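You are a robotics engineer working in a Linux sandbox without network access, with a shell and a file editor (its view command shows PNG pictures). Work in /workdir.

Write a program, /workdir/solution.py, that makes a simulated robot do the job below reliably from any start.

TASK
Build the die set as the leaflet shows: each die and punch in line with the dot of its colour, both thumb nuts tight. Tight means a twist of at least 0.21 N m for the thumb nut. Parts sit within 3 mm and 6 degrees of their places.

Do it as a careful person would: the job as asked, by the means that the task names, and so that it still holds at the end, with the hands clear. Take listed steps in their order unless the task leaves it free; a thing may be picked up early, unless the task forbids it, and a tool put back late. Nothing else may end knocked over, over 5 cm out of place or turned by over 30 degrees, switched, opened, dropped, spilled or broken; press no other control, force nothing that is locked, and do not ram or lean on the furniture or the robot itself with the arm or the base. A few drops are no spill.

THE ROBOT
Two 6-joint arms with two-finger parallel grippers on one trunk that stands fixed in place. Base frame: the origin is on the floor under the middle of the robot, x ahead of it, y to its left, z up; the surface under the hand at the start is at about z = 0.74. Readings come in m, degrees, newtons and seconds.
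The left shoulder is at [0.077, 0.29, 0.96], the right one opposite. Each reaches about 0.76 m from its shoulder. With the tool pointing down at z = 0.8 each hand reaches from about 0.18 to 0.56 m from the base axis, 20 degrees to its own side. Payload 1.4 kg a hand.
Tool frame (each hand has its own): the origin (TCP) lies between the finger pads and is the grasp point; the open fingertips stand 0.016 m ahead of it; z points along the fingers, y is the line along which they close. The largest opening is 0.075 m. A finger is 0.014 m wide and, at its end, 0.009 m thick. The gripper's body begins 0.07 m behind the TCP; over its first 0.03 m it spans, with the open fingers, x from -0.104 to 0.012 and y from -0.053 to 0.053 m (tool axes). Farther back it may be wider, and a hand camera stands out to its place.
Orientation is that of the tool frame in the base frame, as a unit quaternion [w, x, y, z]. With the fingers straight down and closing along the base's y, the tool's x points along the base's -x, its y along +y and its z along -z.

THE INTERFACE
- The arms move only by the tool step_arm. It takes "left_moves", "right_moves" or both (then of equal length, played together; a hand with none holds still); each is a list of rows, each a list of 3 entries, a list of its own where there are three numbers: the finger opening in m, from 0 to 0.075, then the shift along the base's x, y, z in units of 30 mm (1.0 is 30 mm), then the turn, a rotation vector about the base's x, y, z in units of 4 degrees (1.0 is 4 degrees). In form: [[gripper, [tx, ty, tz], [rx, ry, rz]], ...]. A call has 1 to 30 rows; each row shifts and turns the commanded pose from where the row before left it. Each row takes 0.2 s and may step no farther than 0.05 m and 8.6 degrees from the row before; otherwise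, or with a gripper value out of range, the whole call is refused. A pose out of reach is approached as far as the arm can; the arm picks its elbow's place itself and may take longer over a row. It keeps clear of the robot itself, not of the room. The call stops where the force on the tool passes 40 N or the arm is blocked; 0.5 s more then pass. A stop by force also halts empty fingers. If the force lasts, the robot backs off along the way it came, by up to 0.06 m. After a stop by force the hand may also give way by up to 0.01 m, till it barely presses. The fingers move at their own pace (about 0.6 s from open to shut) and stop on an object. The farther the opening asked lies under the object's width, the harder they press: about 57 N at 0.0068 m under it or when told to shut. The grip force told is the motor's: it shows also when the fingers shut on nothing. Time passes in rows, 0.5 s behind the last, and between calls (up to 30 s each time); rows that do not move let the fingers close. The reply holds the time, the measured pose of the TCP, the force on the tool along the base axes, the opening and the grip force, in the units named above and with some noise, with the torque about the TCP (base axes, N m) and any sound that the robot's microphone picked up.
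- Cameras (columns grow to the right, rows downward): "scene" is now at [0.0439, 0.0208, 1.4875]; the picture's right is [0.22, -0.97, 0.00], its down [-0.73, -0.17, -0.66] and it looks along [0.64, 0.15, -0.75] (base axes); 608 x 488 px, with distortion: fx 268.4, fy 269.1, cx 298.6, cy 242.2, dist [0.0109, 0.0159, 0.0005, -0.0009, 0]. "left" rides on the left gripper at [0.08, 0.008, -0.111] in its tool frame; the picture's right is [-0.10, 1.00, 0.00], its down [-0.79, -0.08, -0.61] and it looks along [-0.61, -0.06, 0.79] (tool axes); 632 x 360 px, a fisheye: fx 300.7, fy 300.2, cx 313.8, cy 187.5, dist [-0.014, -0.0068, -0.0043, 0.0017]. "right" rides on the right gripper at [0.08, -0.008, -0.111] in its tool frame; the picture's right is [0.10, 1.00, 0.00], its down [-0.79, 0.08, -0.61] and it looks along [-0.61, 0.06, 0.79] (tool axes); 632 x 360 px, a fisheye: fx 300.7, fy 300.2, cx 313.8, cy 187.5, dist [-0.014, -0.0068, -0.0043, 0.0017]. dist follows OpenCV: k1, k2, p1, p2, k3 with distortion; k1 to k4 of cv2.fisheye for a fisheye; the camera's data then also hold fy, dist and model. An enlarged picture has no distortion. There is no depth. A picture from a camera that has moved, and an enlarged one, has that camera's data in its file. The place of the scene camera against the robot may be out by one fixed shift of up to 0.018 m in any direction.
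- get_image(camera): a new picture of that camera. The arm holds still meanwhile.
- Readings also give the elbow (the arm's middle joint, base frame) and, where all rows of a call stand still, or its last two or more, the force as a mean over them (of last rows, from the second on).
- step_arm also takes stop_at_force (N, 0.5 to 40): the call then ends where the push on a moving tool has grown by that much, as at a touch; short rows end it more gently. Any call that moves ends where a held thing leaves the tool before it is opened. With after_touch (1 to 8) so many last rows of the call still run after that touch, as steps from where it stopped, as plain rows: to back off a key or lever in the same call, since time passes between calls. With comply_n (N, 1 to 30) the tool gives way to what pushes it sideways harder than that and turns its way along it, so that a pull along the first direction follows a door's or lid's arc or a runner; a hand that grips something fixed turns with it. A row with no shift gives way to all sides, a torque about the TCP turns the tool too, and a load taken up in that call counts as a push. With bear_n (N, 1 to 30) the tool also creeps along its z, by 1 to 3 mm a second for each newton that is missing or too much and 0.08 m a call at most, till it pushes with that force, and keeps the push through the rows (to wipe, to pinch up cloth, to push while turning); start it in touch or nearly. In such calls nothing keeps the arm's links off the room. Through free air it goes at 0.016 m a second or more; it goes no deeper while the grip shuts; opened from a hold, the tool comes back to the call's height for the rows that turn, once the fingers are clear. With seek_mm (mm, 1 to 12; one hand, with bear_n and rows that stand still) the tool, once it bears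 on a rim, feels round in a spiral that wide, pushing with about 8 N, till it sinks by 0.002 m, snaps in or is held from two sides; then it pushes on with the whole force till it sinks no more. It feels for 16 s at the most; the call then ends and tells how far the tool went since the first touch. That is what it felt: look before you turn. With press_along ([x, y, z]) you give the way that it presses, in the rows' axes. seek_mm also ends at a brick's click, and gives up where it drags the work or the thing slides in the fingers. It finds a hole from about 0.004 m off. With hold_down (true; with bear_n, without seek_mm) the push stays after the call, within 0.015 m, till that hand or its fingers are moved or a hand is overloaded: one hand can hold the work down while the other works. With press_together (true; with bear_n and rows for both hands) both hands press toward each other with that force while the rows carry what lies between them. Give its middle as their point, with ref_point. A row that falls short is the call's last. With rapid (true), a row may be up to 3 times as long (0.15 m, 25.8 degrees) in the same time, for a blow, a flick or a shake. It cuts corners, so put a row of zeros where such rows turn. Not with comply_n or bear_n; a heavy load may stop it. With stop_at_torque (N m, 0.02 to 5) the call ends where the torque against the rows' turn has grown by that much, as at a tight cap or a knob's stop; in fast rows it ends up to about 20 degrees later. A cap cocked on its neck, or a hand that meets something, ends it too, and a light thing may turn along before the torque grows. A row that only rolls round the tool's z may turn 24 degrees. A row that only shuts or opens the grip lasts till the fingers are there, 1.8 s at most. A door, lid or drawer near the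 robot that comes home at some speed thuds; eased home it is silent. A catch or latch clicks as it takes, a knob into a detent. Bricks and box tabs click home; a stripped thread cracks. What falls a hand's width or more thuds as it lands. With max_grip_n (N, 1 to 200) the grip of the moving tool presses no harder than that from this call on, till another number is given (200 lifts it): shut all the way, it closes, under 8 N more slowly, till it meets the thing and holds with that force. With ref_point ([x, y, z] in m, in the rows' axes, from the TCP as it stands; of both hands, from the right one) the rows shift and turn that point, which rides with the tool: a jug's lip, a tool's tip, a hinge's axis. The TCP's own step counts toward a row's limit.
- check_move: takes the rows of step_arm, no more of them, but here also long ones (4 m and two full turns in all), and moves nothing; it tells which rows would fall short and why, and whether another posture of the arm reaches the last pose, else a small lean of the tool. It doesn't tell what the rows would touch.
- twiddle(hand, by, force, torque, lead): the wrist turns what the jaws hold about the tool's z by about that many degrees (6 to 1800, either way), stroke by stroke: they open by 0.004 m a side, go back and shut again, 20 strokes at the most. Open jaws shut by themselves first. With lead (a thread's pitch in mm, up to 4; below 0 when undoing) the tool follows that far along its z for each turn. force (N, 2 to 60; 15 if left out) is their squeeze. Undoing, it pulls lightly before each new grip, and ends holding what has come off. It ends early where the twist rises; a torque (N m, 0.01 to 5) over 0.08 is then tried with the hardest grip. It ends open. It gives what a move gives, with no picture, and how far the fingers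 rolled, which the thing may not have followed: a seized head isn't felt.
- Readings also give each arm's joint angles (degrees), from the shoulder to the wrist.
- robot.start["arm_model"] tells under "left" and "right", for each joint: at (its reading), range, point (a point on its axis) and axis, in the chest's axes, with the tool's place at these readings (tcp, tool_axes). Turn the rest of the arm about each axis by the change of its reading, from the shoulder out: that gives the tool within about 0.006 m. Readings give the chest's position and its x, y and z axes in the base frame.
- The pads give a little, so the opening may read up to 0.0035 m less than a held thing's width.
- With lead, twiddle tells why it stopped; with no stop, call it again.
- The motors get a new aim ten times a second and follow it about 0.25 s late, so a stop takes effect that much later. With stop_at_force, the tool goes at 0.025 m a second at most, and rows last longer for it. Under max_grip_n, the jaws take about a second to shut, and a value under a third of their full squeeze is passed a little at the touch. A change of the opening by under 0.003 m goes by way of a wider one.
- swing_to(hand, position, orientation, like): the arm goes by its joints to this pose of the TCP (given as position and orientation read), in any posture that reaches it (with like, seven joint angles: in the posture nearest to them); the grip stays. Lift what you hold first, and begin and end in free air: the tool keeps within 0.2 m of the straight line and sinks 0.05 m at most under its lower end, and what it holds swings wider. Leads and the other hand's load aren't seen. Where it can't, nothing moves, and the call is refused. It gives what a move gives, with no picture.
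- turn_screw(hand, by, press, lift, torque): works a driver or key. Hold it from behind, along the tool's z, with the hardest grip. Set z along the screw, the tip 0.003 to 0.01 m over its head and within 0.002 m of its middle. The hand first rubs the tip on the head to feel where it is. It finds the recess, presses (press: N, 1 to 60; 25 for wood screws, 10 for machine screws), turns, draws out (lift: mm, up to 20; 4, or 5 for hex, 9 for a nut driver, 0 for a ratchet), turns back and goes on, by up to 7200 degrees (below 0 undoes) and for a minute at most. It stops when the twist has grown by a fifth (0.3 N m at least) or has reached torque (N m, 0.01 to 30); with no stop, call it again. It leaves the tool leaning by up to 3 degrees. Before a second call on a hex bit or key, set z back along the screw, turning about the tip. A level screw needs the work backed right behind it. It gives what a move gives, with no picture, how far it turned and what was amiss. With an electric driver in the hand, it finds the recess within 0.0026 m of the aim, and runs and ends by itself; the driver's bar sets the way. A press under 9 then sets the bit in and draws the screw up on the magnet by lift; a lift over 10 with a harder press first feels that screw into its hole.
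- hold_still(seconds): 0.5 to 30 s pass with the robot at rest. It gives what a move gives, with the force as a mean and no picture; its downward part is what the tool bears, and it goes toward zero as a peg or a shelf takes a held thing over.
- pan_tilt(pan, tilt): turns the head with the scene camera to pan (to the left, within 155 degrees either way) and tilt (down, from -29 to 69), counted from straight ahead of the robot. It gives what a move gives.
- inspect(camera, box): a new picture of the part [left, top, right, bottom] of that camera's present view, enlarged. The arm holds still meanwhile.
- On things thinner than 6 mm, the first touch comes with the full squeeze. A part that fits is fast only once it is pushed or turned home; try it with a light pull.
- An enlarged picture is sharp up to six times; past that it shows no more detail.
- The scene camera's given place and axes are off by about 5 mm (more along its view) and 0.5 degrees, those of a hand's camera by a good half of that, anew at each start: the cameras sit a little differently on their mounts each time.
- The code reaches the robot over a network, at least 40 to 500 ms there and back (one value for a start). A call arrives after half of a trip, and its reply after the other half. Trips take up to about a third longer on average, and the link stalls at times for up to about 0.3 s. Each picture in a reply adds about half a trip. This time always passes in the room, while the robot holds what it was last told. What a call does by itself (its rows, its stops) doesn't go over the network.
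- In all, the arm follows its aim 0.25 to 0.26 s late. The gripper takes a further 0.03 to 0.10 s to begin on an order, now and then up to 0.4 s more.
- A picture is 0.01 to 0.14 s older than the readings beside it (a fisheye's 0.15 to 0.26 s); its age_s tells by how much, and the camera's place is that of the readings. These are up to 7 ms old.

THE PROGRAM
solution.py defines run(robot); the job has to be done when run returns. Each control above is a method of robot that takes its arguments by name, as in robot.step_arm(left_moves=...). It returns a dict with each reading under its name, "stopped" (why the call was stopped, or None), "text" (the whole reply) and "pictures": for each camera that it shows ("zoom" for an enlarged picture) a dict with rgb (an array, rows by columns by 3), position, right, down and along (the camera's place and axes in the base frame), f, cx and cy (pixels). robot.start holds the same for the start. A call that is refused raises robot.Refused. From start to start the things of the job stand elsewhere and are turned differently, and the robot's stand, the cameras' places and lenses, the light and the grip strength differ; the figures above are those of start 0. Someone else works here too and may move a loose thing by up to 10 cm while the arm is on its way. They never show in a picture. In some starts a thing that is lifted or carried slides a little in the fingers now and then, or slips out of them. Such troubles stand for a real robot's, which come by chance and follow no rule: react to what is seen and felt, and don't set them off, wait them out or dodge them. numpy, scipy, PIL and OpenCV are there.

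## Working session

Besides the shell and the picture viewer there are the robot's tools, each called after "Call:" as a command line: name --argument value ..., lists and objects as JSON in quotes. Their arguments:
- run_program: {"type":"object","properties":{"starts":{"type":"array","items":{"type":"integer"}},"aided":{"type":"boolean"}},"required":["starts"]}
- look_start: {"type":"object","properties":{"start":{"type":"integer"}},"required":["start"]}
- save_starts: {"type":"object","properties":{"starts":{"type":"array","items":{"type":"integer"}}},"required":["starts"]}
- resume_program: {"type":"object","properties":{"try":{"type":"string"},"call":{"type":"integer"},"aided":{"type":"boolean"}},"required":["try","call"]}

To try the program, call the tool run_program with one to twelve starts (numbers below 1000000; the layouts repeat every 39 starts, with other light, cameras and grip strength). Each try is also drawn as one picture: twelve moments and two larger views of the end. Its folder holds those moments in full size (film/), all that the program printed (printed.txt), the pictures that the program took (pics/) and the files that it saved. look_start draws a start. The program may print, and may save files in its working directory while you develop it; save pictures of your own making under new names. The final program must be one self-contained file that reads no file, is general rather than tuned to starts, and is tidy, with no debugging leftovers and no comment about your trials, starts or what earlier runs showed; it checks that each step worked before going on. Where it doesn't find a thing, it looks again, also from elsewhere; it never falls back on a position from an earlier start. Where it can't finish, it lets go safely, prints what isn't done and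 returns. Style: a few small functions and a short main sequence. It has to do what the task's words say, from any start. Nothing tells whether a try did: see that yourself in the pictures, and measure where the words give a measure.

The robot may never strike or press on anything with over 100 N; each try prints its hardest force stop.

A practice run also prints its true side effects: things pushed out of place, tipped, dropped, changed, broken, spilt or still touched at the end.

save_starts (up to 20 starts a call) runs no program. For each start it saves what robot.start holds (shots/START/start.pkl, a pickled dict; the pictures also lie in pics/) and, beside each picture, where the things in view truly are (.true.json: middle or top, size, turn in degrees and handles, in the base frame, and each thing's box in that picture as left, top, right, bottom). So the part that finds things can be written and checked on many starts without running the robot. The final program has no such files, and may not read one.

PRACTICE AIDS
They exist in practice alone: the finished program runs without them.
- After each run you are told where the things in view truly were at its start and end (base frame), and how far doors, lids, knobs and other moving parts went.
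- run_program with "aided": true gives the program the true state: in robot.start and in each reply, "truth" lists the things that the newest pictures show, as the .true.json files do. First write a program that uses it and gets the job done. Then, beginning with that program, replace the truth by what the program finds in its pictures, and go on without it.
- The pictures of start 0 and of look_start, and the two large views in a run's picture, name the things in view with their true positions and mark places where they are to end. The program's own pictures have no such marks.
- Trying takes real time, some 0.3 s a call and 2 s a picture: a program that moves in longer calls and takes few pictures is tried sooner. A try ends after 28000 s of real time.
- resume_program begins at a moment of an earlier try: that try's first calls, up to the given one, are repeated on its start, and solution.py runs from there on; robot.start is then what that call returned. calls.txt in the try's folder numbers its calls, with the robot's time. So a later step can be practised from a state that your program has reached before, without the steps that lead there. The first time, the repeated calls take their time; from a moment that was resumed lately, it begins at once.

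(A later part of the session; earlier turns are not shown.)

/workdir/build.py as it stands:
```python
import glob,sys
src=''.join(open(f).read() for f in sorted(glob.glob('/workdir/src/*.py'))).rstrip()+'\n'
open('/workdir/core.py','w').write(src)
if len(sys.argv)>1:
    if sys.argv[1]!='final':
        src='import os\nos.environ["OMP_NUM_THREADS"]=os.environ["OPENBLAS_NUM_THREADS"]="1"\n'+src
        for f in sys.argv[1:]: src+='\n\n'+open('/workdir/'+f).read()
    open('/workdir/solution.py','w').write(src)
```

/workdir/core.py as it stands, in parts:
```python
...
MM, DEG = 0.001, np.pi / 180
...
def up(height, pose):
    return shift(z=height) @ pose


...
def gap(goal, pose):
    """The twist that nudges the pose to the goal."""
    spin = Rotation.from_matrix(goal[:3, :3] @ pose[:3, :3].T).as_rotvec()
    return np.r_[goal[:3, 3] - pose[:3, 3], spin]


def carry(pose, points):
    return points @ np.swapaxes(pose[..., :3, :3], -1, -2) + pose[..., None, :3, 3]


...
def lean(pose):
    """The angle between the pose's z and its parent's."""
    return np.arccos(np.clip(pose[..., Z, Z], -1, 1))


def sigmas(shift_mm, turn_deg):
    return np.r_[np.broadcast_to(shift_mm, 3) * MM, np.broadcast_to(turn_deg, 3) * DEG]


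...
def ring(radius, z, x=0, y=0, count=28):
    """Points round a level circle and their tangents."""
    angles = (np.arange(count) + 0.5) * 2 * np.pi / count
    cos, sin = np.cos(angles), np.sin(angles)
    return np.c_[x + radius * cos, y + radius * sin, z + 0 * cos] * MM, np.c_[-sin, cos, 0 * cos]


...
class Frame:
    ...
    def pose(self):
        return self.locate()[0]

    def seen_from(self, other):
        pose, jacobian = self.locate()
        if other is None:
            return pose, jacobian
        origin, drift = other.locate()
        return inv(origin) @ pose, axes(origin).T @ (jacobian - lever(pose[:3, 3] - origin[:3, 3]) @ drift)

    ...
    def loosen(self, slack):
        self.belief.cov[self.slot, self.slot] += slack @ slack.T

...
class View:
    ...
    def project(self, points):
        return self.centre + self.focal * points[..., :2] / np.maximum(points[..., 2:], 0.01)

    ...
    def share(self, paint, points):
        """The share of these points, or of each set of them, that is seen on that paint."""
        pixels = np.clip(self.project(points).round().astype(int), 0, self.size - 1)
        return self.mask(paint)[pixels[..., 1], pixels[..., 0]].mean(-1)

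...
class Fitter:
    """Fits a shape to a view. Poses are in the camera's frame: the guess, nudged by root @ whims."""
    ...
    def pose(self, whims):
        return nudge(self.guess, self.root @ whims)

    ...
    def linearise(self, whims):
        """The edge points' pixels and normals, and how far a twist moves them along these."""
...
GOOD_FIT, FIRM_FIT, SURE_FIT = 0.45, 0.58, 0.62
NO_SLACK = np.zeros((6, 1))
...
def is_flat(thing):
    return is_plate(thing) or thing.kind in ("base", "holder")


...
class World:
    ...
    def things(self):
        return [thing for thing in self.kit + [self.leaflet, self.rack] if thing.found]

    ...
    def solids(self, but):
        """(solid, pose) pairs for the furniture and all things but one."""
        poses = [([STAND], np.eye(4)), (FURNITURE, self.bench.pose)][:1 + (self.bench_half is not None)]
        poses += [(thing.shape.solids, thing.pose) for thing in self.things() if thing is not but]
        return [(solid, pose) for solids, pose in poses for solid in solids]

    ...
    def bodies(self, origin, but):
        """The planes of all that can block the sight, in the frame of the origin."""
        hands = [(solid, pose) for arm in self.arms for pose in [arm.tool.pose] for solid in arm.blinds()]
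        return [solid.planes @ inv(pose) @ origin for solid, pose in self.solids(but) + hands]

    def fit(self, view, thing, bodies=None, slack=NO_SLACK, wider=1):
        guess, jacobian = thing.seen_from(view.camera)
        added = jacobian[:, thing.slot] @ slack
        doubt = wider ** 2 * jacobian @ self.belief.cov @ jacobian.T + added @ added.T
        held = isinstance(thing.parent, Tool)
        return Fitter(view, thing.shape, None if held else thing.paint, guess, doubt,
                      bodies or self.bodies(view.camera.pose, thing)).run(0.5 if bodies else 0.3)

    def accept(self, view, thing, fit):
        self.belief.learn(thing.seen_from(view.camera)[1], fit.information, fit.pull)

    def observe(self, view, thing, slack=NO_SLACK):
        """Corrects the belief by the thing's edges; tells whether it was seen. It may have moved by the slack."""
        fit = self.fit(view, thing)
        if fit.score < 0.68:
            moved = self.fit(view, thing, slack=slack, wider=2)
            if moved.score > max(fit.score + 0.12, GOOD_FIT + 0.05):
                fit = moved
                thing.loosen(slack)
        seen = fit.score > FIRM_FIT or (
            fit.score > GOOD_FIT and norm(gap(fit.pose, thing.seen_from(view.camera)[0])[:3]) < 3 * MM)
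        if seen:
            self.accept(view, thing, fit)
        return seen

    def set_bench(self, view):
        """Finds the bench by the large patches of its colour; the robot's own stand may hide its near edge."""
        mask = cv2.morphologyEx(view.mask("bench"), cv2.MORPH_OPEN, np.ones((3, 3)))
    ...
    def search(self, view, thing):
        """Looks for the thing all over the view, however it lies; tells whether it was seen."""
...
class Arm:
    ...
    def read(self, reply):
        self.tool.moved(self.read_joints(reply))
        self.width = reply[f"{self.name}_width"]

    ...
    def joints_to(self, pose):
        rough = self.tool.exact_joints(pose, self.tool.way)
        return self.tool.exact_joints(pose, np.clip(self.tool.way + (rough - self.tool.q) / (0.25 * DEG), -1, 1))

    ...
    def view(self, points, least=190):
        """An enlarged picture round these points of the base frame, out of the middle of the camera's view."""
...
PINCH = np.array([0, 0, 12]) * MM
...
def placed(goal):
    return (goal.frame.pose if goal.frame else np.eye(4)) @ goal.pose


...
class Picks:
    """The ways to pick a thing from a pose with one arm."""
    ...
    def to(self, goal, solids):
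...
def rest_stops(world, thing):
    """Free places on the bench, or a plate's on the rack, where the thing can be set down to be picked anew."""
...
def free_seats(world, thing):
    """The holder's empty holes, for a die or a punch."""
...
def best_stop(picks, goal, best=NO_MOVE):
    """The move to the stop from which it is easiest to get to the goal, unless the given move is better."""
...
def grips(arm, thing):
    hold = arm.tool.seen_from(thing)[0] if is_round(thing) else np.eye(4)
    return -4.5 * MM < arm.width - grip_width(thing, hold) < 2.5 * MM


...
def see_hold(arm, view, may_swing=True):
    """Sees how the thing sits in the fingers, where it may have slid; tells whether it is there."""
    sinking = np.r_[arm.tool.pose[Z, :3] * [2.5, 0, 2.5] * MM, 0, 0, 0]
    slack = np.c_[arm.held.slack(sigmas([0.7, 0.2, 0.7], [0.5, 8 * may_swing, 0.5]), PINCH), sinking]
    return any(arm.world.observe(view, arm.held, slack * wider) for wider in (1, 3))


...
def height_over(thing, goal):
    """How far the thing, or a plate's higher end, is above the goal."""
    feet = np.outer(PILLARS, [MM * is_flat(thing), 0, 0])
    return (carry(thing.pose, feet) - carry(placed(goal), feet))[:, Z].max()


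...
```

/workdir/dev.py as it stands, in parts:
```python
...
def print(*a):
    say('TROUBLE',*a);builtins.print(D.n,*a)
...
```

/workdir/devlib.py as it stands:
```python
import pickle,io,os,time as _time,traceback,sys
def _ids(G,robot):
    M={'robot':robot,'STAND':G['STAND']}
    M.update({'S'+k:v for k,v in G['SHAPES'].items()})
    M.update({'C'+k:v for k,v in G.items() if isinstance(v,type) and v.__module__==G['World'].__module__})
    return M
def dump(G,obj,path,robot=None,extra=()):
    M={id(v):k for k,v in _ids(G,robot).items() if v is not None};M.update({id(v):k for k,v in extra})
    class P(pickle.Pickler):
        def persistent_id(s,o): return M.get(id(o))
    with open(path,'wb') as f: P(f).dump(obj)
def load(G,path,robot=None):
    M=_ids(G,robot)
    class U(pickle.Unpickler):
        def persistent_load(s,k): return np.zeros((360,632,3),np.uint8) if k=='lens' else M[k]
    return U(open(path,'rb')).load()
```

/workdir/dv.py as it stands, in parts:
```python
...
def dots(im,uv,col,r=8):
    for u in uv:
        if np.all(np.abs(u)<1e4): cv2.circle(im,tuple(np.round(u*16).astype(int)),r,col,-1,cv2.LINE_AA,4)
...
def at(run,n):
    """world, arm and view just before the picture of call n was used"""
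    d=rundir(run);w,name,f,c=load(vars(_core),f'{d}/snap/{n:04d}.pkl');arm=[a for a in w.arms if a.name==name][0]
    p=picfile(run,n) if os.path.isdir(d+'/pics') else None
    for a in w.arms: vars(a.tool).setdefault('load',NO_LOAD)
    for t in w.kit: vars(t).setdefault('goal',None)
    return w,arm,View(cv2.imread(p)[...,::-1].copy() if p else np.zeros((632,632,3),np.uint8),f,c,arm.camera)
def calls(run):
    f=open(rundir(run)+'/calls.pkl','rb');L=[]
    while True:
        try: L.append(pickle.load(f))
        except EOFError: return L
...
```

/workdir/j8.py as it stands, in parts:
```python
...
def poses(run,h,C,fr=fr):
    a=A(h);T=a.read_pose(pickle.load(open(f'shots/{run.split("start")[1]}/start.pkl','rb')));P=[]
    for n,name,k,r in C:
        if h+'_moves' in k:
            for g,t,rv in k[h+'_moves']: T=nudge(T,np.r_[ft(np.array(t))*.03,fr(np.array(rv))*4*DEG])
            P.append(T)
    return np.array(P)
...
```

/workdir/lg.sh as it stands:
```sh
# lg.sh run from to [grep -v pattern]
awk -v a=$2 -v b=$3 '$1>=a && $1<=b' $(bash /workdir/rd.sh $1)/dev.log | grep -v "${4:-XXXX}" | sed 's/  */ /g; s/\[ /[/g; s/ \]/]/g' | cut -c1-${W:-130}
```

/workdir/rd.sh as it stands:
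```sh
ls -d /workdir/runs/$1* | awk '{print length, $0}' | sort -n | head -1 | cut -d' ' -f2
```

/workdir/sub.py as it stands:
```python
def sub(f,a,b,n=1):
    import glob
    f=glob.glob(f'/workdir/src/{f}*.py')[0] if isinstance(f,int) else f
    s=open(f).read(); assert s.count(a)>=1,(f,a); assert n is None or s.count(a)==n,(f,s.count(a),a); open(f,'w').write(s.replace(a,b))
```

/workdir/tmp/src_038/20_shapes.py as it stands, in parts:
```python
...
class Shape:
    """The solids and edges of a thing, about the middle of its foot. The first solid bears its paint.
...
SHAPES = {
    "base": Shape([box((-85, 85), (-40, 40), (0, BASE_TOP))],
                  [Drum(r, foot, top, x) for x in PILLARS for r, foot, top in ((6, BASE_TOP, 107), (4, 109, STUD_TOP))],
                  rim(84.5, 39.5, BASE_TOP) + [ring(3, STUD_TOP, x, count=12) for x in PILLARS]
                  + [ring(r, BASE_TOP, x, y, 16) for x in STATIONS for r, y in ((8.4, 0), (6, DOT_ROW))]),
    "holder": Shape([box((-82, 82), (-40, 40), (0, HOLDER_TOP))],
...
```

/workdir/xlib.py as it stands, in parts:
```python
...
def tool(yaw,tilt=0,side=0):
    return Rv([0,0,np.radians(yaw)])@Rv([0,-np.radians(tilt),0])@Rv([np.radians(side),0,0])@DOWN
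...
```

```bash
cd /workdir; cat >> dv.py <<'E'
def crop_hold(w,arm,v,poses,size=(230,400)):
    t=arm.held;c=v.project(carry(poses[0],np.array([[0,0,.036]])))[0];k=size[1]/(v.focal*.4)
    M=np.array([[k,0,size[0]/2-c[0]*k],[0,k,size[1]/2-c[1]*k]])
    im=cv2.warpAffine(v.rgb[...,::-1],M,size,flags=cv2.INTER_CUBIC)
    for P,col in zip(poses,((0,0,255),(0,255,0),(255,255,0))):
        if P is None or P is poses[0] and len(poses)>1: continue
        F=Fitter(v,t.shape,None,P,np.zeros((6,6)),w.bodies(v.camera.pose,t))
        if len(F.points): dots(im,F.linearise(np.zeros(6))[0]@M[:,:2].T+M[:,2],col,14)
    return im[::-1,::-1].copy()
def tile(ims,cols,out='tmp/a.png'):
    while len(ims)%cols: ims.append(0*ims[0])
    cv2.imwrite(out,np.vstack([np.hstack(ims[i:i+cols]) for i in range(0,len(ims),cols)]))
E
cat > t1.py <<'E'
from dv import *
ims=[]
for r,n in [('036_start20',516),('036_start20',519),('036_start20',521),('038_start59',385),('038_start59',388),('038_start59',410),('040_start63',579),('040_start63',582),('040_start63',585),('040_start63',605),('040_start63',714),('033_start19',421),('040_start28',424),('040_start30',464)]:
    w,arm,v=at(r,n)
    im=crop_hold(w,arm,v,[arm.held.seen_from(v.camera)[0]]);cv2.putText(im,f'{r[-2:]} {n}',(3,14),0,.5,(255,255,255));ims.append(im)
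tile(ims,7)
E
timeout 100 python t1.py; W=130 bash lg.sh 040_start63 566 606 "see silver\|see black\|see bench\|see orange\|see purple\|see bronze\|die \|leeway" | head -60
```

```text
 566 1142.9 slide 3.1 miss [1. 1.1 -0. -0.1 -0.1 0.3] F [2.1, -4.0, -1.3]
 567 1145.0 slide 54.3 miss [0.3 -0.7 1.6 -0.1 -0.1 -0.2] F [-0.8, -0.5, 1.7]
 568 1145.0 see yellow punch 0.69 d [-1.5 0.5 -0.6 0.1 -0.1 0.2] sd[0.6 0.2 0.7] f895
 569 1146.9 slide 2.0 miss [0.1 -2.3 3.5 -0.7 -0.4 -0.2] F [-1.5, 3.9, -0.7]
 570 1148.1 slide 4.2 miss [1.5 0.7 1.1 -0.2 -0.1 0.2] F [3.4, -4.8, -1.6]
 571 1149.4 slide 11.7 miss [1. 0. 1.3 -0. -0. 0.1] F [-2.5, 3.8, 3.3]
 572 1149.4 see yellow punch 0.61/0.67 d [0.9 -0.8 0.5 0. 0. -0.1] sd[0.5 0.2 0.6] f903
 573 1151.4 slide 2.4 miss [0.1 1.1 -2.4 0.1 -0. 0.] F [0.3, -2.2, 0.1]
 574 1152.6 slide 2.6 miss [-0.4 0.3 0.2 0.1 0.2 -0.] F [2.1, -3.9, 0.6]
 575 1153.7 grip 0.0 -> 13.4 56.8
 576 1155.8 slide 66.0 miss [0.3 -0.2 2. -0.3 -0.2 0.] F [-0.5, 1.1, -2.3]
 577 1155.8 see yellow punch 0.49/0.55 d [-0.2 0.1 -0.7 -0.3 0.6 -0.] sd[0.3 0.1 0.6] f1388
 577 1155.8 hold [-0.9 0.1 -1. -0.3 0.4 -0.]
 577 1155.8 PUT yellow punch silver punch plate [12.5 0. -41.]
 577 1155.8 release 9.0
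 578 1164.5 travel left [17.4 8.7 112.4 68.9 87.1 15.4] miss [-0.2 -0.2 0.8 -0.7 -0.2 -0.2]
 579 1164.5 MISS yellow punch 0.38/0.50 d [0. 0. 0. 0. 0. 0.] sd[0.3 0.1 0.6] f640
 579 1164.5 MISS yellow punch 0.38/0.41 d [0. 0. 0. 0. 0. 0.] sd[0.3 0.1 0.6] f640
 579 1164.5 TROUBLE the yellow punch is not seen in the hand
 580 1166.9 grip 0.0 -> 13.4 55.3
 580 1166.9 PUT yellow punch silver holder [60. -22. 7.]
 580 1166.9 release 1.3
 581 1177.3 travel left [59.7 53.6 50.1 73.4 98.9 -108.1] miss [0.1 0.2 -0.5 0.2 0.5 -0.3]
 582 1177.3 MISS yellow punch 0.44/0.54 d [0. 0. 0. 0. 0. 0.] sd[0.3 0.1 0.6] f611
 582 1177.3 MISS yellow punch 0.44/0.40 d [0. 0. 0. 0. 0. 0.] sd[0.3 0.1 0.6] f611
 582 1177.3 TROUBLE the yellow punch is not seen in the hand
 583 1179.4 grip 0.0 -> 13.4 56.0
 583 1179.4 PUT yellow punch silver holder [60. -22. 7.]
 583 1179.4 release 1.3
 584 1184.2 travel left [59.7 53.6 50.1 73.4 98.9 -108.1] miss [0. -0.1 0. -0.3 0.3 0.]
 585 1184.2 MISS yellow punch 0.39/0.47 d [0. 0. 0. 0. 0. 0.] sd[0.3 0.1 0.6] f610
 585 1184.2 MISS yellow punch 0.39/0.49 d [0. 0. 0. 0. 0. 0.] sd[0.3 0.1 0.6] f610
 585 1184.2 TROUBLE the yellow punch is not seen in the hand
 586 1187.5 grip 20.4 -> 20.4 0.0
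 588 1198.2 travel left [-85. -10. 110. 80. 90. 0.] miss [-0.4 0.3 0.2 -0.4 -0.3 -0.3]
 592 1198.2 search yellow punch True [373.6 -109.2 747.] L0 silver holder
 592 1198.2 see blue punch 0.73 d [0. 0. 0. 0. -0. -0.] f1000
 592 1198.2 plan cost 7.7 1.9s
 592 1198.2 PICK yellow punch left tilt -10 roll 0 [-0.2 0.9 70.5] 
 594 1213.9 travel left [59.8 52.2 53.2 71.1 99.1 -110.] miss [0. -0.1 1.2 -0.8 0.1 -0.5]
 595 1213.9 see yellow punch 0.59/0.63 d [0.5 -1.1 0.2 0. 0. -0.1] sd[0.7 0.3 1.] f865
 596 1216.8 slide 56.3 miss [-0.1 -0.1 -0.1 0.2 -0. 0.] F [-0.4, -0.6, 1.1]
 597 1216.8 see yellow punch 0.68/0.72 d [0.8 -0.9 0.5 0.1 -0. -0.1] sd[0.5 0.3 0.7] f895
 598 1219.0 slide 14.5 miss [0.4 -1.1 0.8 -0.2 -0.1 -0.] F [-3.0, 5.1, 1.7]
 599 1219.0 see yellow punch 0.55/0.66 d [-0.6 0.7 -0.8 -0.1 -0. 0.1] sd[0.5 0.2 0.5] f903
 600 1221.2 slide 2.1 miss [-0.5 0.5 0.2 0.1 -0. 0.] F [-1.4, 1.1, -2.4]
 601 1222.4 grip 0.0 -> 13.2 55.5
 602 1224.3 slide 66.0 miss [1. -1.8 1.9 -0.3 -0.2 -0.] F [-0.1, 2.7, -2.0]
 603 1224.3 see yellow punch 0.56/0.53 d [0.1 0. -0.4 0. 0.9 -0.3] sd[0.3 0.1 0.6] f1388
 603 1224.3 hold [-0.5 0. 0.1 0. 0.8 -0.4]
 603 1224.3 PUT yellow punch silver punch plate [12.5 0. -41.]
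 603 1224.3 release 0.0
 604 1232.8 travel left [17.8 8.4 112.3 68.9 87.4 15.3] miss [-0.3 -0.6 0.8 -0.5 -0.3 -0.1]
 605 1232.8 MISS yellow punch 0.34/0.48 d [0. 0. 0. 0. 0. 0.] sd[0.3 0.1 0.6] f640
 605 1232.8 MISS yellow punch 0.34/0.44 d [0. 0. 0. 0. 0. 0.] sd[0.3 0.1 0.6] f640
 605 1232.8 TROUBLE the yellow punch is not seen in the hand
 606 1235.1 grip 0.0 -> 13.2 56.0
 606 1235.1 PUT yellow punch silver holder [60. -22. 7.]
 606 1235.1 release 0.0
```

View /workdir/tmp/a.png

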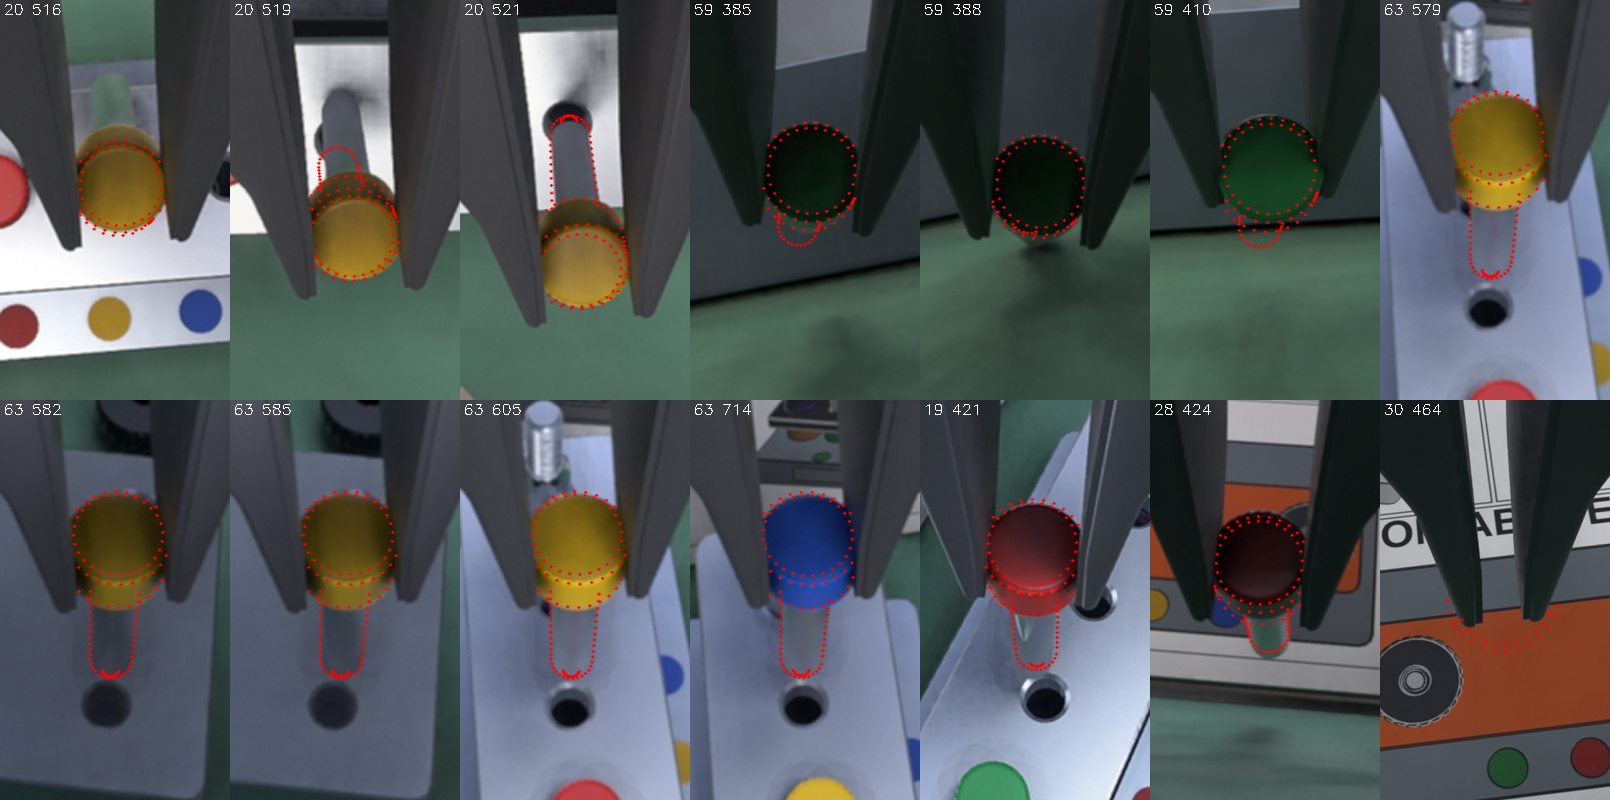

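```bash
cd /workdir; sed -n 124,165p src/20_shapes.py; cat > t1.py <<'E'
from dv import *
import copy as cp
HEAD=Shape(drums=SHAPES['punch'].drums[:1],profiles=[SHAPES['punch'].profiles[0][0].tolist()])
cases=[c for c in pickle.load(open('tmp/hold_cases.pkl','rb')) if 'punch' in c[2] and c[0][:3] in ('036','038','040')]
print(len(cases),SHAPES['punch'].profiles)
rng=np.random.default_rng(0)
t0=time.time()
for i in rng.permutation(len(cases))[:40]:
    r,n=cases[i][:2];w,arm,v=at(r,n);t=arm.held
    if t is None or t.kind!='punch': continue
    sinking = np.r_[arm.tool.pose[Z, :3] * [2.5, 0, 2.5] * MM, 0, 0, 0]
    slack = np.c_[t.slack(sigmas([0.7, 0.2, 0.7], [0.5, 8, 0.5]), PINCH), sinking]
    slide = np.c_[t.slack(sigmas([0.7, 0.2, 0.7], [0.7, 0, 0.5]), PINCH), sinking]
    P=t.seen_from(v.camera)[0];R=arm.camera.seen_from(arm.tool)[0][:3,:3];o=[]
    for shape in (SHAPES['punch'],HEAD):
        t.shape=shape
        for s in (NO_SLACK,slide,slack):
            f=w.fit(v,t,slack=s);o.append(f'{f.score:.2f} {(R@gap(f.pose,P)[3:]/DEG)[1]:5.1f}' if f.pose is not None else '   -      ')
        o.append('||')
    print(r,n,f'f{v.focal:4.0f}',' | '.join(o))
print(time.time()-t0)
E
timeout 200 python t1.py
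```

```text
    "holder": Shape([box((-82, 82), (-40, 40), (0, HOLDER_TOP))],
                    edges=rim(81.6, 39.6, HOLDER_TOP) + rim(82, 40, 2)),
    "rack": Shape([box((x - 6, x + 6), (-105, 105), (0, RAIL_TOP)) for x in (-50, 50)],
                  edges=[line((x, -100, z), (x, 100, z)) for x in (-56, -44, 44, 56) for z in (0, RAIL_TOP)]),
    "leaflet": Shape([Solid([(x, y, z) for x, z in ((0, 0), (-2, 3), (154, 259), (200, 0)) for y in (-211, 211)])],
                     edges=[line((-2, -205, 3), (-2, 205, 3))]
                     + [line((-2, y, 3), (76, y, 131)) for y in (-211, 211)], painted=leaflet_border(9)),
    "die": Shape(drums=[Drum(9.5, 12, 24), Drum(7, 0, 12)], edges=[ring(5, 24, count=20)],
                 profiles=[[(0, 24), (9, 24), (9.5, 23.5), (9.5, 12.2), (7, 12)], [(7, 12), (7, 1), (6.1, 0), (0, 0)]]),
    "punch": Shape(drums=[Drum(7.5, 51, 61), Drum(4, 6, 51), Drum(1.7, 0, 3.5)],
                   profiles=[[(0, 61), (6.45, 61), (7.5, 60), (7.5, 51.1), (4, 51)], [(4, 51), (4, 6), (1.7, 3)],
                             [(1.7, 3), (1.7, 0), (0, 0)]]),
    "spacer": sleeve(16, 11),
    "spring": sleeve(32, 10.7),
    "nut": Shape(drums=[Drum(15, 6, 16), Drum(9.4, 0, 6)], edges=[ring(4.9, 16, count=16)],
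                 profiles=[[(0, 16), (14, 16), (15, 15), (15, 6.5), (14, 6)], [(9.4, 6), (9.4, 0.5), (8.9, 0)]]),
    "stripper plate": plate(8, STATIONS),
    "punch plate": plate(10, STATIONS),
    "top plate": plate(12),
}


@cache
def finger(side, opening):
    """How one finger looks in the tool frame, as two solids, for an opening in mm."""
    def section(z, back, front, thickness):
        return [(x, side * (opening / 2 + y), z) for x in (back, front) for y in (0, thickness)]

    return [Solid(section(16.5, -7, 6.5, 6) + section(-12, -31, 10, 10)),
            Solid(section(-12, -31, 10, 10) + section(-32, -54, 11, 18) + section(-64, -104, 12, 27))]


FINGER_STEPS = [  # the room that a finger takes up, as blocks: x from and to, thickness, z from and to
    (-7, 7, 9, 4, 16.5), (-32, 7.5, 10, -13, 4.5), (-51, 9.5, 18, -33, -13), (-79, 9.5, 24, -42, -33),
    (-96, 10, 26.5, -64, -42)]
PALM = Solid([(x, side * y, z) for x, y in ((10.5, 24), (4, 36), (-13, 49.5), (-77, 49.5), (-97, 28))
              for side in (-1, 1) for z in (-100, -68 if x > -90 else -74)])
SLIDE = box((-76, -12), (-49.5, 49.5), (-70, -63))
FINGER_OUTLINES = Shape([PALM], edges=[
    line(*[(x, side * (37.5 + y), z) for x, y, z in ends]) for side in (-1, 1) for ends in (
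        [(4, 0, 16.6), (-5, 0, 16.6)], [(-8, 0, 14.5), (-26, 0, -6.5)], [(6.8, 2.4, 12.5), (10, 4.6, -13)])])

290 [(array([[ 0.  , 61.  ],
       [ 6.45, 61.  ],
       [ 7.5 , 60.  ],
       [ 7.5 , 51.1 ],
       [ 4.  , 51.  ]]), 0), (array([[ 4. , 51. ],
       [ 4. ,  6. ],
       [ 1.7,  3. ]]), 0), (array([[1.7, 3. ],
       [1.7, 0. ],
       [0. , 0. ]]), 0)]
038_start23 430 f 548 0.66  -0.0 | 0.71  -0.0 | 0.73   0.0 | || | 0.66  -0.0 | 0.71  -0.0 | 0.73   0.0 | ||
038_start59 451 f 589 0.65  -0.0 | 0.66   0.3 | 0.66   2.8 | || | 0.65  -0.0 | 0.66   0.3 | 0.66   2.8 | ||
038_start41 635 f 564 0.63  -0.0 | 0.65  -0.0 | 0.75  -2.6 | || | 0.58  -0.0 | 0.67  -0.0 | 0.73  -3.1 | ||
036_start26 499 f1169 0.59   0.1 | 0.60   0.4 | 0.62   0.5 | || | 0.71   1.4 | 0.71   1.4 | 0.75   1.6 | ||
036_start21 387 f 667 0.66  -0.0 | 0.62  -0.0 | 0.69  -1.5 | || | 0.66  -0.0 | 0.62  -0.0 | 0.69  -1.5 | ||
040_start30 444 f 909 0.62  -0.0 | 0.64  -0.0 | 0.65  -0.3 | || | 0.60   0.0 | 0.60   0.0 | 0.65  -1.9 | ||
038_start56 568 f 755 0.54   0.0 | 0.79   0.0 | 0.77   0.2 | || | 0.66  -0.0 | 0.70  -0.0 | 0.62  -0.1 | ||
036_start20 481 f 652 0.62  -0.0 | 0.57  -0.2 | 0.81  -1.7 | || | 0.65   0.0 | 0.72  -0.0 | 0.94  -4.8 | ||
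040_start63 623 f 574 0.44  -0.3 | 0.52  -0.3 | 0.55  -1.5 | || | 0.44  -0.3 | 0.52  -0.3 | 0.55  -1.5 | ||
040_start63 714 f 703 0.32   0.1 | 0.49   0.1 | 0.44  10.6 | || | 0.30  -0.0 | 0.48   0.0 | 0.51   0.3 | ||
038_start55 539 f 508 0.46  -0.0 | 0.67  -0.0 | 0.70   0.0 | || | 0.46  -0.0 | 0.67  -0.0 | 0.70   0.0 | ||
040_start30 439 f 909 0.66  -0.0 | 0.67  -0.0 | 0.67  -0.3 | || | 0.60   0.0 | 0.62   0.0 | 0.62  -2.2 | ||
040_start63 577 f1388 0.49   0.6 | 0.53   0.1 | 0.54   0.1 | || | 0.50   1.7 | 0.61  -0.9 | 0.63  -1.2 | ||
040_start29 635 f 575 0.57  -0.3 | 0.54  -0.1 | 0.74  -3.6 | || | 0.50  -0.3 | 0.52  -0.1 | 0.77  -3.6 | ||
040_start29 631 f 658 0.64  -0.0 | 0.67  -0.0 | 0.62   2.9 | || | 0.57  -0.0 | 0.56  -0.0 | 0.69  -3.1 | ||
038_start23 374 f 642 0.60   0.0 | 0.51   0.0 | 0.60  -1.8 | || | 0.61   0.0 | 0.54  -0.0 | 0.50  -0.8 | ||
038_start59 480 f 571 0.66  -0.0 | 0.71  -0.0 | 0.76  -1.4 | || | 0.66  -0.0 | 0.71  -0.0 | 0.76  -1.4 | ||
040_start63 603 f1388 0.56   0.9 | 0.54   0.4 | 0.53   0.4 | || | 0.48  -0.3 | 0.60   2.1 | 0.64  -1.2 | ||
038_start56 486 f 655 0.68  -0.0 | 0.62  -0.0 | 0.71   1.0 | || | 0.62   0.0 | 0.64  -0.0 | 0.69   1.2 | ||
036_start22 516 f 752 0.50   0.1 | 0.54   0.1 | 0.56   0.6 | || | 0.56   0.1 | 0.71   0.1 | 0.79   2.5 | ||
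038_start23 458 f 636 0.67  -0.0 | 0.78  -0.0 | 0.66   3.2 | || | 0.67  -0.0 | 0.78  -0.0 | 0.66   3.2 | ||
040_start63 712 f1388 0.57   0.5 | 0.58   0.5 | 0.58   0.5 | || | 0.54   0.4 | 0.54   0.1 | 0.62  -2.6 | ||
040_start29 607 f 516 0.62   0.1 | 0.62   0.1 | 0.68   2.3 | || | 0.62   0.1 | 0.62   0.1 | 0.68   2.3 | ||
036_start21 461 f 598 0.64   0.7 | 0.67   0.6 | 0.66   1.8 | || | 0.64   0.7 | 0.67   0.6 | 0.66   1.8 | ||
036_start22 547 f 909 0.66  -0.0 | 0.71  -0.0 | 0.76  -0.6 | || | 0.77  -0.0 | 0.76  -0.0 | 0.74  -1.7 | ||
036_start21 436 f 493 0.55  -0.0 | 0.60   0.0 | 0.79  -2.2 | || | 0.55  -0.0 | 0.60   0.0 | 0.79  -2.2 | ||
038_start45 433 f 524 0.68  -0.0 | 0.66  -0.0 | 0.63   1.0 | || | 0.68  -0.0 | 0.66  -0.0 | 0.63   1.0 | ||
040_start29 660 f 908 0.62  -0.0 | 0.61  -0.0 | 0.62  -0.1 | || | 0.59  -0.0 | 0.63  -0.0 | 0.68  -3.2 | ||
038_start59 453 f 561 0.62  -0.0 | 0.68   0.2 | 0.70   2.6 | || | 0.62  -0.0 | 0.68   0.2 | 0.70   2.6 | ||
040_start30 406 f 742 0.34  -0.1 | 0.72   0.0 | 0.68   0.8 | || | 0.17  -0.2 | 0.69   0.1 | 0.67   1.6 | ||
040_start63 660 f 664 0.54  -0.1 | 0.71  -0.0 | 0.71  -0.1 | || | 0.64  -0.0 | 0.64  -0.0 | 0.66   0.1 | ||
038_start55 459 f 738 0.64  -0.0 | 0.66  -0.0 | 0.70  -0.1 | || | 0.52  -0.0 | 0.56  -0.0 | 0.60   1.0 | ||
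036_start21 457 f 680 0.65  -0.0 | 0.69   0.0 | 0.70  -0.2 | || | 0.57  -0.0 | 0.69   0.0 | 0.69  -1.8 | ||
038_start45 383 f 761 0.54  -0.1 | 0.83   0.0 | 0.84  -0.0 | || | 0.50  -0.0 | 0.87   0.0 | 0.85  -0.1 | ||
036_start27 413 f 784 0.67   0.1 | 0.71   0.0 | 0.70   0.2 | || | 0.71   0.1 | 0.77   0.0 | 0.77   1.0 | ||
036_start27 448 f 731 0.59  -0.0 | 0.85  -0.0 | 0.85  -0.1 | || | 0.41  -0.0 | 0.83  -0.0 | 0.83  -2.5 | ||
038_start55 466 f 690 0.65  -0.0 | 0.69  -0.0 | 0.63   3.7 | || | 0.53  -0.0 | 0.61  -0.0 | 0.64   0.3 | ||
036_start20 531 f 576 0.64  -0.0 | 0.66  -0.0 | 0.66  -2.0 | || | 0.59  -0.0 | 0.62   0.0 | 0.62  -1.7 | ||
038_start45 429 f 568 0.59  -0.0 | 0.62  -0.0 | 0.64   1.5 | || | 0.56  -0.0 | 0.59  -0.0 | 0.57   2.4 | ||
036_start21 426 f 650 0.50  -0.1 | 0.67  -0.1 | 0.74  -0.5 | || | 0.43  -0.0 | 0.61  -0.1 | 0.81  -2.5 | ||
34.09971499443054
```

```bash
cd /workdir; cp -r src tmp/src_040; cp core.py core040.py; cat > t1.py <<'E'
from sub import sub
sub(50,'''    def observe(self, view, thing, slack=NO_SLACK):
        """Corrects the belief by the thing's edges; tells whether it was seen. It may have moved by the slack."""
        fit = self.fit(view, thing)
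        if fit.score < 0.68:
            moved = self.fit(view, thing, slack=slack, wider=2)
            if moved.score > max(fit.score + 0.12, GOOD_FIT + 0.05):
                fit = moved
                thing.loosen(slack)
''','''    def observe(self, view, thing, *slacks):
        """Corrects the belief by the thing's edges; tells whether it was seen. It may have moved by one of the slacks."""
        fit, taken = self.fit(view, thing), NO_SLACK
        bar = max(fit.score + 0.12, GOOD_FIT + 0.05)
        for slack in slacks or [NO_SLACK]:
            if fit.score < 0.68:
                moved = self.fit(view, thing, slack=slack, wider=2)
                if moved.score > bar:
                    fit, taken = moved, slack
                bar = max(bar, moved.score + 0.07, FIRM_FIT)
        thing.loosen(taken)
''')
sub(80,'''    """Sees how the thing sits in the fingers, where it may have slid; tells whether it is there."""
    sinking = np.r_[arm.tool.pose[Z, :3] * [2.5, 0, 2.5] * MM, 0, 0, 0]
    slack = np.c_[arm.held.slack(sigmas([0.7, 0.2, 0.7], [0.5, 8 * may_swing, 0.5]), PINCH), sinking]
    return any(arm.world.observe(view, arm.held, slack * wider) for wider in (1, 3))
''','''    """Sees how the thing sits in the fingers, where it may have slid or swung; tells whether it is there."""
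    thing, world = arm.held, arm.world
    sinking = np.r_[arm.tool.pose[Z, :3] * [2.5, 0, 2.5] * MM, 0, 0, 0]
    slide, swing = (np.c_[thing.slack(sigmas([0.7, 0.2, 0.7], [0.7, angle, 0.5]), PINCH), sinking]
                    for angle in (0, 8 * may_swing))
    if thing.kind != "punch":
        return any(world.observe(view, thing, swing * wider) for wider in (1, 3))
    # A punch's shaft mirrors what is round it and may show no edges; then its head's colour must do.
    return world.observe(view, thing, slide, swing, 3 * swing) or grips(arm, thing) and view.share(
        thing.paint, carry(thing.seen_from(view.camera)[0], ring(4, thing.shape.height / MM)[0])) > 0.5
''')
E
python t1.py; python build.py; sed -n 1,94p src/40_vision.py | grep -n "def mask" -B32 -A14; cat > t2.py <<'E'
from dv import *
import core040 as old, core as new
cases=[c for c in pickle.load(open('tmp/hold_cases.pkl','rb')) if 'punch' in c[2] and c[0][:3] in ('033','034','036','038','040')]
import re
cases=[c for c in cases if 'MISS' in c[3] or float(re.search(r' (\S+)/',c[3])[1])<.56]
k=int(sys.argv[1]);print(len(cases));out=[]
def old_hold(arm,view,may_swing):
    sinking = np.r_[arm.tool.pose[Z, :3] * [2.5, 0, 2.5] * MM, 0, 0, 0]
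    slack = np.c_[arm.held.slack(sigmas([0.7, 0.2, 0.7], [0.5, 8 * may_swing, 0.5]), PINCH), sinking]
    return any(arm.world.observe(view, arm.held, slack * wider) for wider in (1, 3))
for r,n,_,txt in cases[k::2]:
    res=[]
    for f in (old_hold,see_hold):
        w,arm,v=at(r,n);t=arm.held
        if t is None or t.kind!='punch': break
        g=t.goal;guided=bool(g) and height_over(t,g)<g.entry-28*MM and norm((inv(placed(g))@t.pose)[:2,3])<.01
        H0=t.seen_from(arm.tool)[0];P0=t.seen_from(v.camera)[0];ok=f(arm,v,not guided);res.append((ok,t.seen_from(arm.tool)[0],t.seen_from(v.camera)[0]))
    else:
        d=norm(gap(res[0][1],res[1][1])[:3])/MM
        if d>1.5 or res[0][0]!=res[1][0] or not res[1][0]:
            print(r,n,guided,res[0][0],res[1][0],f'{d:.1f}',[round(gap(x[1],H0)[4]/DEG,1) for x in res],flush=True)
            im=crop_hold(w,arm,v,[P0,res[1][2],res[0][2] if d>1.5 else None],(180,330));cv2.putText(im,f'{r[1:3]}_{r[9:]} {n} {int(res[0][0])}{int(res[1][0])}',(3,14),0,.5,(255,255,255));out.append(im)
pickle.dump(out,open(f'tmp/o{k}.pkl','wb'))
E
time (timeout 400 python t2.py 0 & timeout 400 python t2.py 1; wait); python -c "
from dv import *
tile(sum((pickle.load(open(f'tmp/o{k}.pkl','rb')) for k in (0,1)),[]),9)"
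```

```text
50-
51-class View:
52-    """A picture without distortion, and the frame of its camera."""
53-
54-    def __init__(self, rgb, focal, centre, camera):
55-        self.rgb, self.focal, self.centre, self.camera = rgb, focal, np.array(centre), camera
56-        self.size, self.masks = np.array(rgb.shape[1::-1]), {}
57-        self.image = cv2.GaussianBlur(255 * (rgb.astype(np.float32) / 255) ** 0.75, (0, 0), 0.7)
58-
59-    def project(self, points):
60-        return self.centre + self.focal * points[..., :2] / np.maximum(points[..., 2:], 0.01)
61-
62-    def on_level(self, pixels, z):
63-        """Where the rays through these pixels meet the height z."""
64-        pose = self.camera.pose
65-        rays = np.c_[(pixels - self.centre) / self.focal, np.ones(len(pixels))] @ pose[:3, :3].T
66-        return pose[:3, 3] + rays * (z - pose[Z, 3]) / rays[:, 2:]
67-
68-    def shows(self, points, bodies):
69-        pixels = self.project(points)
70-        return ((pixels > 3) & (pixels < self.size - 4)).all(1) & ~hidden(points, np.zeros(3), bodies)
71-
72-    @cached_property
73-    def hsv(self):
74-        smooth = cv2.GaussianBlur(self.rgb.astype(np.float32) / 255, (0, 0), 0.8)
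75-        hue, saturation, value = cv2.split(cv2.cvtColor(smooth, cv2.COLOR_RGB2HSV))
76-        bench = (np.abs(hue - 160) < 22) & (np.abs(saturation - 0.32) < 0.12) & (value > 0.2)
77-        if bench.mean() > 0.03:
78-            gain = BENCH_RGB / 255 / np.median(smooth[bench][::7], axis=0)
79-            smooth *= gain / gain.mean() * np.clip(gain.mean(), 0.7, 1.3)
80-        return cv2.split(cv2.cvtColor(np.minimum(smooth, 1), cv2.COLOR_RGB2HSV))
81-
82:    def mask(self, paint):
83-        if paint not in self.masks:
84-            ((low, high), saturations, values), (hue, saturation, value) = PAINTS[paint], self.hsv
85-            fits = ((hue >= low) & (hue <= high)) | (hue >= low + 360)
86-            if saturations[0] == 0:
87-                fits |= saturation < 0.14
88-            for channel, (least, most) in ((saturation, saturations), (value, values)):
89-                fits &= (channel >= least) & (channel <= most)
90-            self.masks[paint] = fits.astype(np.uint8)
91-        return self.masks[paint]
92-
93-    def share(self, paint, points):
94-        """The share of these points, or of each set of them, that is seen on that paint."""
98
033_start19 397 False True True 2.7 [np.float64(4.7), np.float64(2.3)]
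98
034_start10 506 True True True 2.6 [np.float64(-0.0), np.float64(0.0)]
034_start9 410 False True True 2.2 [np.float64(2.1), np.float64(0.1)]
036_start20 516 False True True 1.9 [np.float64(-21.4), np.float64(-20.1)]
036_start20 521 False True True 4.9 [np.float64(1.0), np.float64(-3.5)]
036_start22 516 False True True 2.0 [np.float64(2.1), np.float64(0.1)]
038_start59 410 False False True 0.0 [np.float64(0.0), np.float64(0.0)]
038_start59 388 False True False 0.6 [np.float64(0.0), np.float64(0.0)]
038_start59 438 False True True 7.6 [np.float64(3.0), np.float64(10.2)]
038_start59 435 False True True 4.8 [np.float64(0.1), np.float64(4.4)]
040_start31 448 False True True 3.2 [np.float64(1.4), np.float64(-1.6)]
040_start30 464 False False False 0.0 [np.float64(0.0), np.float64(0.0)]
040_start33 517 False True True 4.8 [np.float64(6.1), np.float64(1.0)]
040_start33 468 False False False 0.0 [np.float64(0.0), np.float64(0.0)]
040_start33 529 False False True 0.0 [np.float64(0.0), np.float64(0.0)]
040_start33 520 False True True 4.7 [np.float64(5.1), np.float64(0.0)]
040_start45 384 True True True 3.0 [np.float64(0.9), np.float64(0.2)]
040_start63 579 False False True 0.0 [np.float64(0.0), np.float64(0.0)]
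040_start63 582 False False True 0.0 [np.float64(0.0), np.float64(0.0)]
040_start63 585 False False True 0.5 [np.float64(0.0), np.float64(-0.1)]
040_start63 605 False False True 1.1 [np.float64(0.0), np.float64(0.1)]
040_start63 623 False True False 2.5 [np.float64(-2.0), np.float64(0.0)]
040_start63 714 False True True 1.6 [np.float64(2.1), np.float64(0.1)]
real	1m32.170s
user	2m49.580s
sys	0m1.923s
```

View /workdir/tmp/a.png

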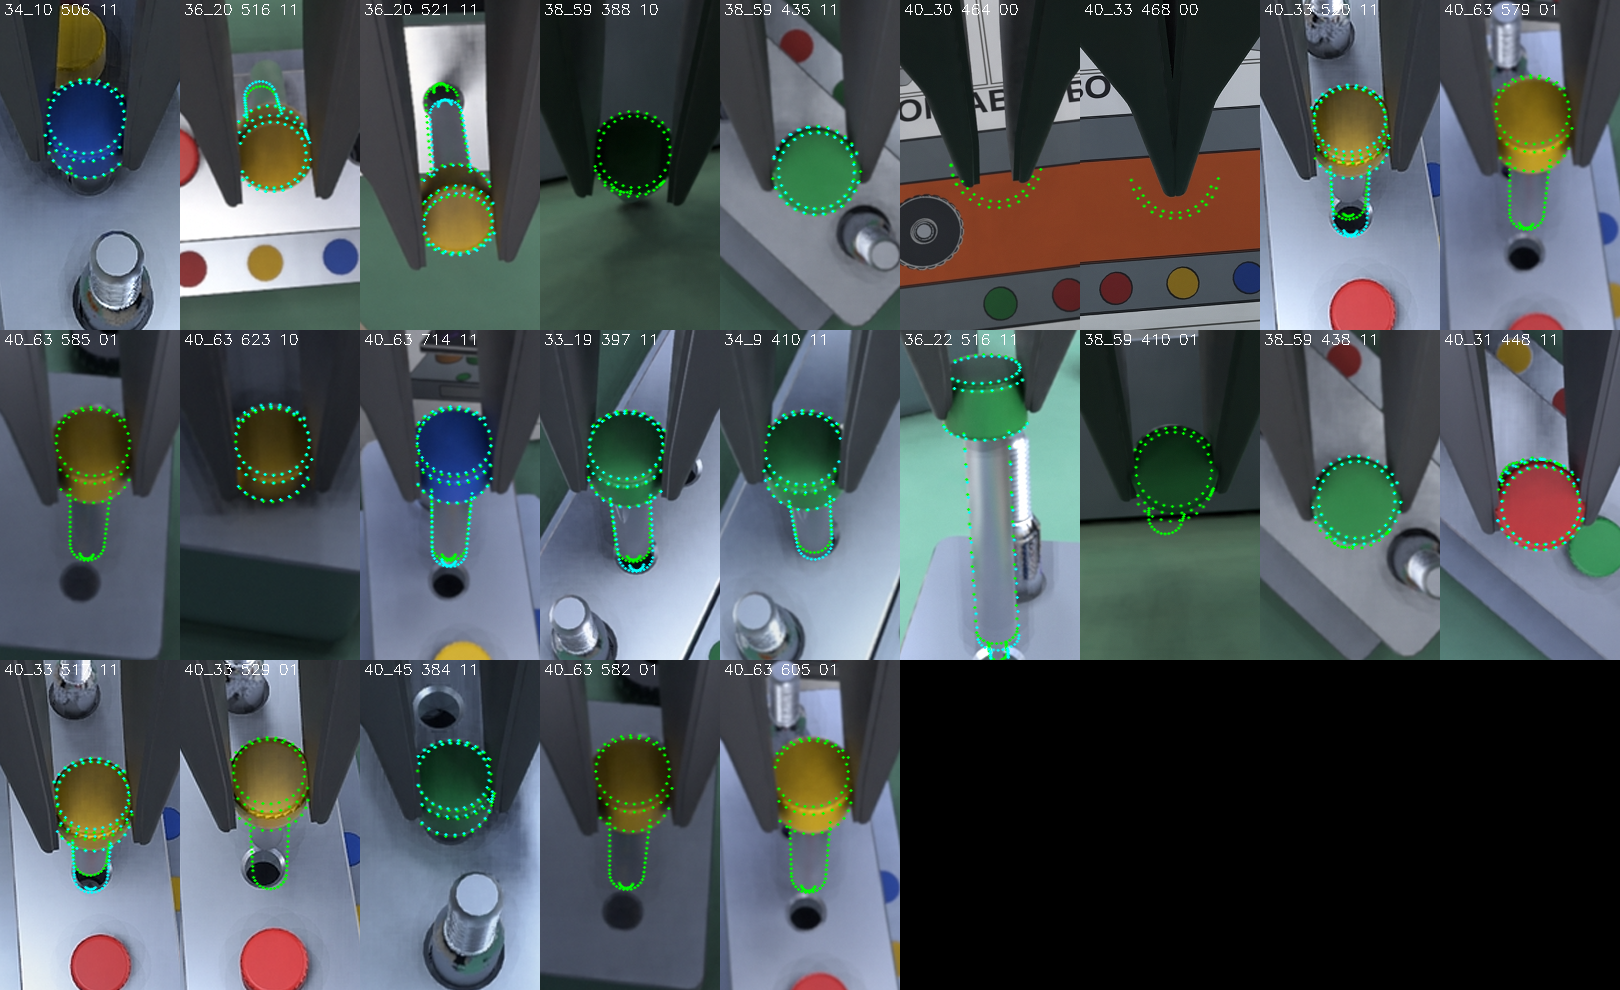

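```bash
cd /workdir; cat > t1.py <<'E'
from sub import sub
sub(50,'''        thing.loosen(taken)
''','')
sub(50,'''        if seen:
            self.accept(view, thing, fit)
        return seen

    def set_bench''','''        if seen:
            thing.loosen(taken)
            self.accept(view, thing, fit)
        return seen

    def set_bench''')
sub(80,'''    if thing.kind != "punch":
        return any(world.observe(view, thing, swing * wider) for wider in (1, 3))
    # A punch's shaft mirrors what is round it and may show no edges; then its head's colour must do.
    return world.observe(view, thing, slide, swing, 3 * swing) or grips(arm, thing) and view.share(
        thing.paint, carry(thing.seen_from(view.camera)[0], ring(4, thing.shape.height / MM)[0])) > 0.5
''','''    shiny = thing.kind == "punch"  # its shaft may show no edges of its own, so the fingers' opening must do
    return (world.observe(view, thing, *[slide] * shiny, swing) or world.observe(view, thing, 3 * swing)
            or shiny and grips(arm, thing))
''')
E
python t1.py; python build.py; cat > t1.py <<'E'
from dv import *
w,arm,v=at('040_start33',529);t=arm.held
arm.tool.moved(arm.joints_to(up(.018,arm.tool.pose)))
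print(inv(t.seen_from(arm.tool)[0]),arm.width)
S=w.solids(t);P=Picks(arm,t,None,S)
seats=list(free_seats(w,t));print([(P.to(s,None).cost,P.to(s,S).cost) for s in seats])
st=list(rest_stops(w,t));print(len(st))
c=[P.to(s,None).cost for s in st[::5]];print(np.isfinite(c).mean(),min(c))
print(best_stop([P],t.goal).cost)
E
time timeout 200 python t1.py
```

```text
[[ 0.147 -0.989  0.022  0.   ]
 [-0.978 -0.149 -0.146 -0.002]
 [ 0.147 -0.    -0.989  0.073]
 [ 0.     0.     0.     1.   ]] 0.0132
[(inf, inf), (inf, inf), (inf, inf)]
706
0.3028169014084507 0.4746912470267044
19.83433666686797
real	0m5.303s
user	0m5.458s
sys	0m0.224s
```

```bash
cd /workdir; W=170 bash lg.sh 040_start33 529 535; python cmd2.py 040_start33 left 530 535; cat > t1.py <<'E'
from dv import *
w,arm,v=at('040_start33',529);t=arm.held
C={c[0]:c for c in calls('040_start33')}
arm.read(C[532][3]);t.mishaps=1
for other in w.things():
    if other is not t and is_flat(other): pass
S=w.solids(t);P=Picks(arm,t,None,S)
print(lean(t.pose)/DEG,t.pose[:3,3],arm.width)
print(best_stop([P],t.goal).cost)
st=list(rest_stops(w,t));print(len(st))
c=np.array([P.to(s,None).cost for s in st[::5]]);print(np.isfinite(c).mean(),min(c))
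c=np.array([P.to(s,S).cost for s in st[::5]]);print(np.isfinite(c).mean(),min(c))
E
time timeout 200 python t1.py
```

```text
 529 1074.1 MISS yellow punch 0.43/0.52 d [0. 0. 0. 0. 0. 0.] sd[0.4 0.1 0.8] f602
 529 1074.1 MISS yellow punch 0.43/0.54 d [0. 0. 0. 0. 0. 0.] sd[0.4 0.1 0.8] f602
 530 1076.9 slide 18.0 miss [-0.1 0.6 -0.8 0.1 0. 0.] F [3.3, 0.8, -1.3]
 530 1076.9 TROUBLE the yellow punch is not seen in the hand
 531 1077.8 grip 0.0 -> 13.2 59.8
 533 1084.0 slide 28.0 miss [0.5 0. 0.3 -0. 0.1 0.] F [-2.4, 2.2, 0.6]
 534 1085.1 grip 20.2 -> 20.4 0.1
 535 1089.2 travel left [-85. -10. 110. 80. 90. 0.] miss [-0.3 0.2 0.2 -0.1 0.3 -0.3]
530 4 q [  0.1   1.  119.5  55.8  82.  100.9] cmdq-q [ 0.  -0.6 -0.3 -0.   0.1  0. ] d [2.3 0.3 4.3] F [3.3, 0.8, -1.3] []
531 1 q [  0.1   1.  119.5  55.8  82.  100.9] cmdq-q [ 0.  -0.6 -0.3 -0.   0.1  0. ] d [2.3 0.3 4.2] F [1.6, 0.5, -1.5] []
532 3 q [  0.1   0.  116.8  59.5  82.  100.9] cmdq-q [ 0.1 -0.6 -0.6  0.2 -0.   0.1] d [2.4 0.1 5.9] F [0.2, 0.8, -2.9] []
533 4 q [  0.2   1.7 121.9  52.6  82.  100.9] cmdq-q [ 0.1  0.5  0.2 -0.4 -0.   0.1] d [-0.1 -0.3 -3.2] F [-2.4, 2.2, 0.6] []
534 1 q [  0.2   1.7 121.9  52.6  81.9 100.9] cmdq-q [ 0.1  0.5  0.2 -0.4  0.1  0.1] d [ 0.  -0.3 -2.9] F [-0.1, 0.8, 1.0] []
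535 15 q [-84.7 -10.2 109.8  80.1  89.7   0.3] cmdq-q [-0.5 -0.2 -0.5  0.5  0.3 -0.6] d [-2.9 -0.3  2.8] F [1.2, -0.1, -1.6] []
0.634514540590654 [0.344 0.236 0.861] 0.0132
inf
706
0.3028169014084507 0.4746912470267044
0.0 inf
real	0m14.963s
user	0m14.787s
sys	0m0.116s
```

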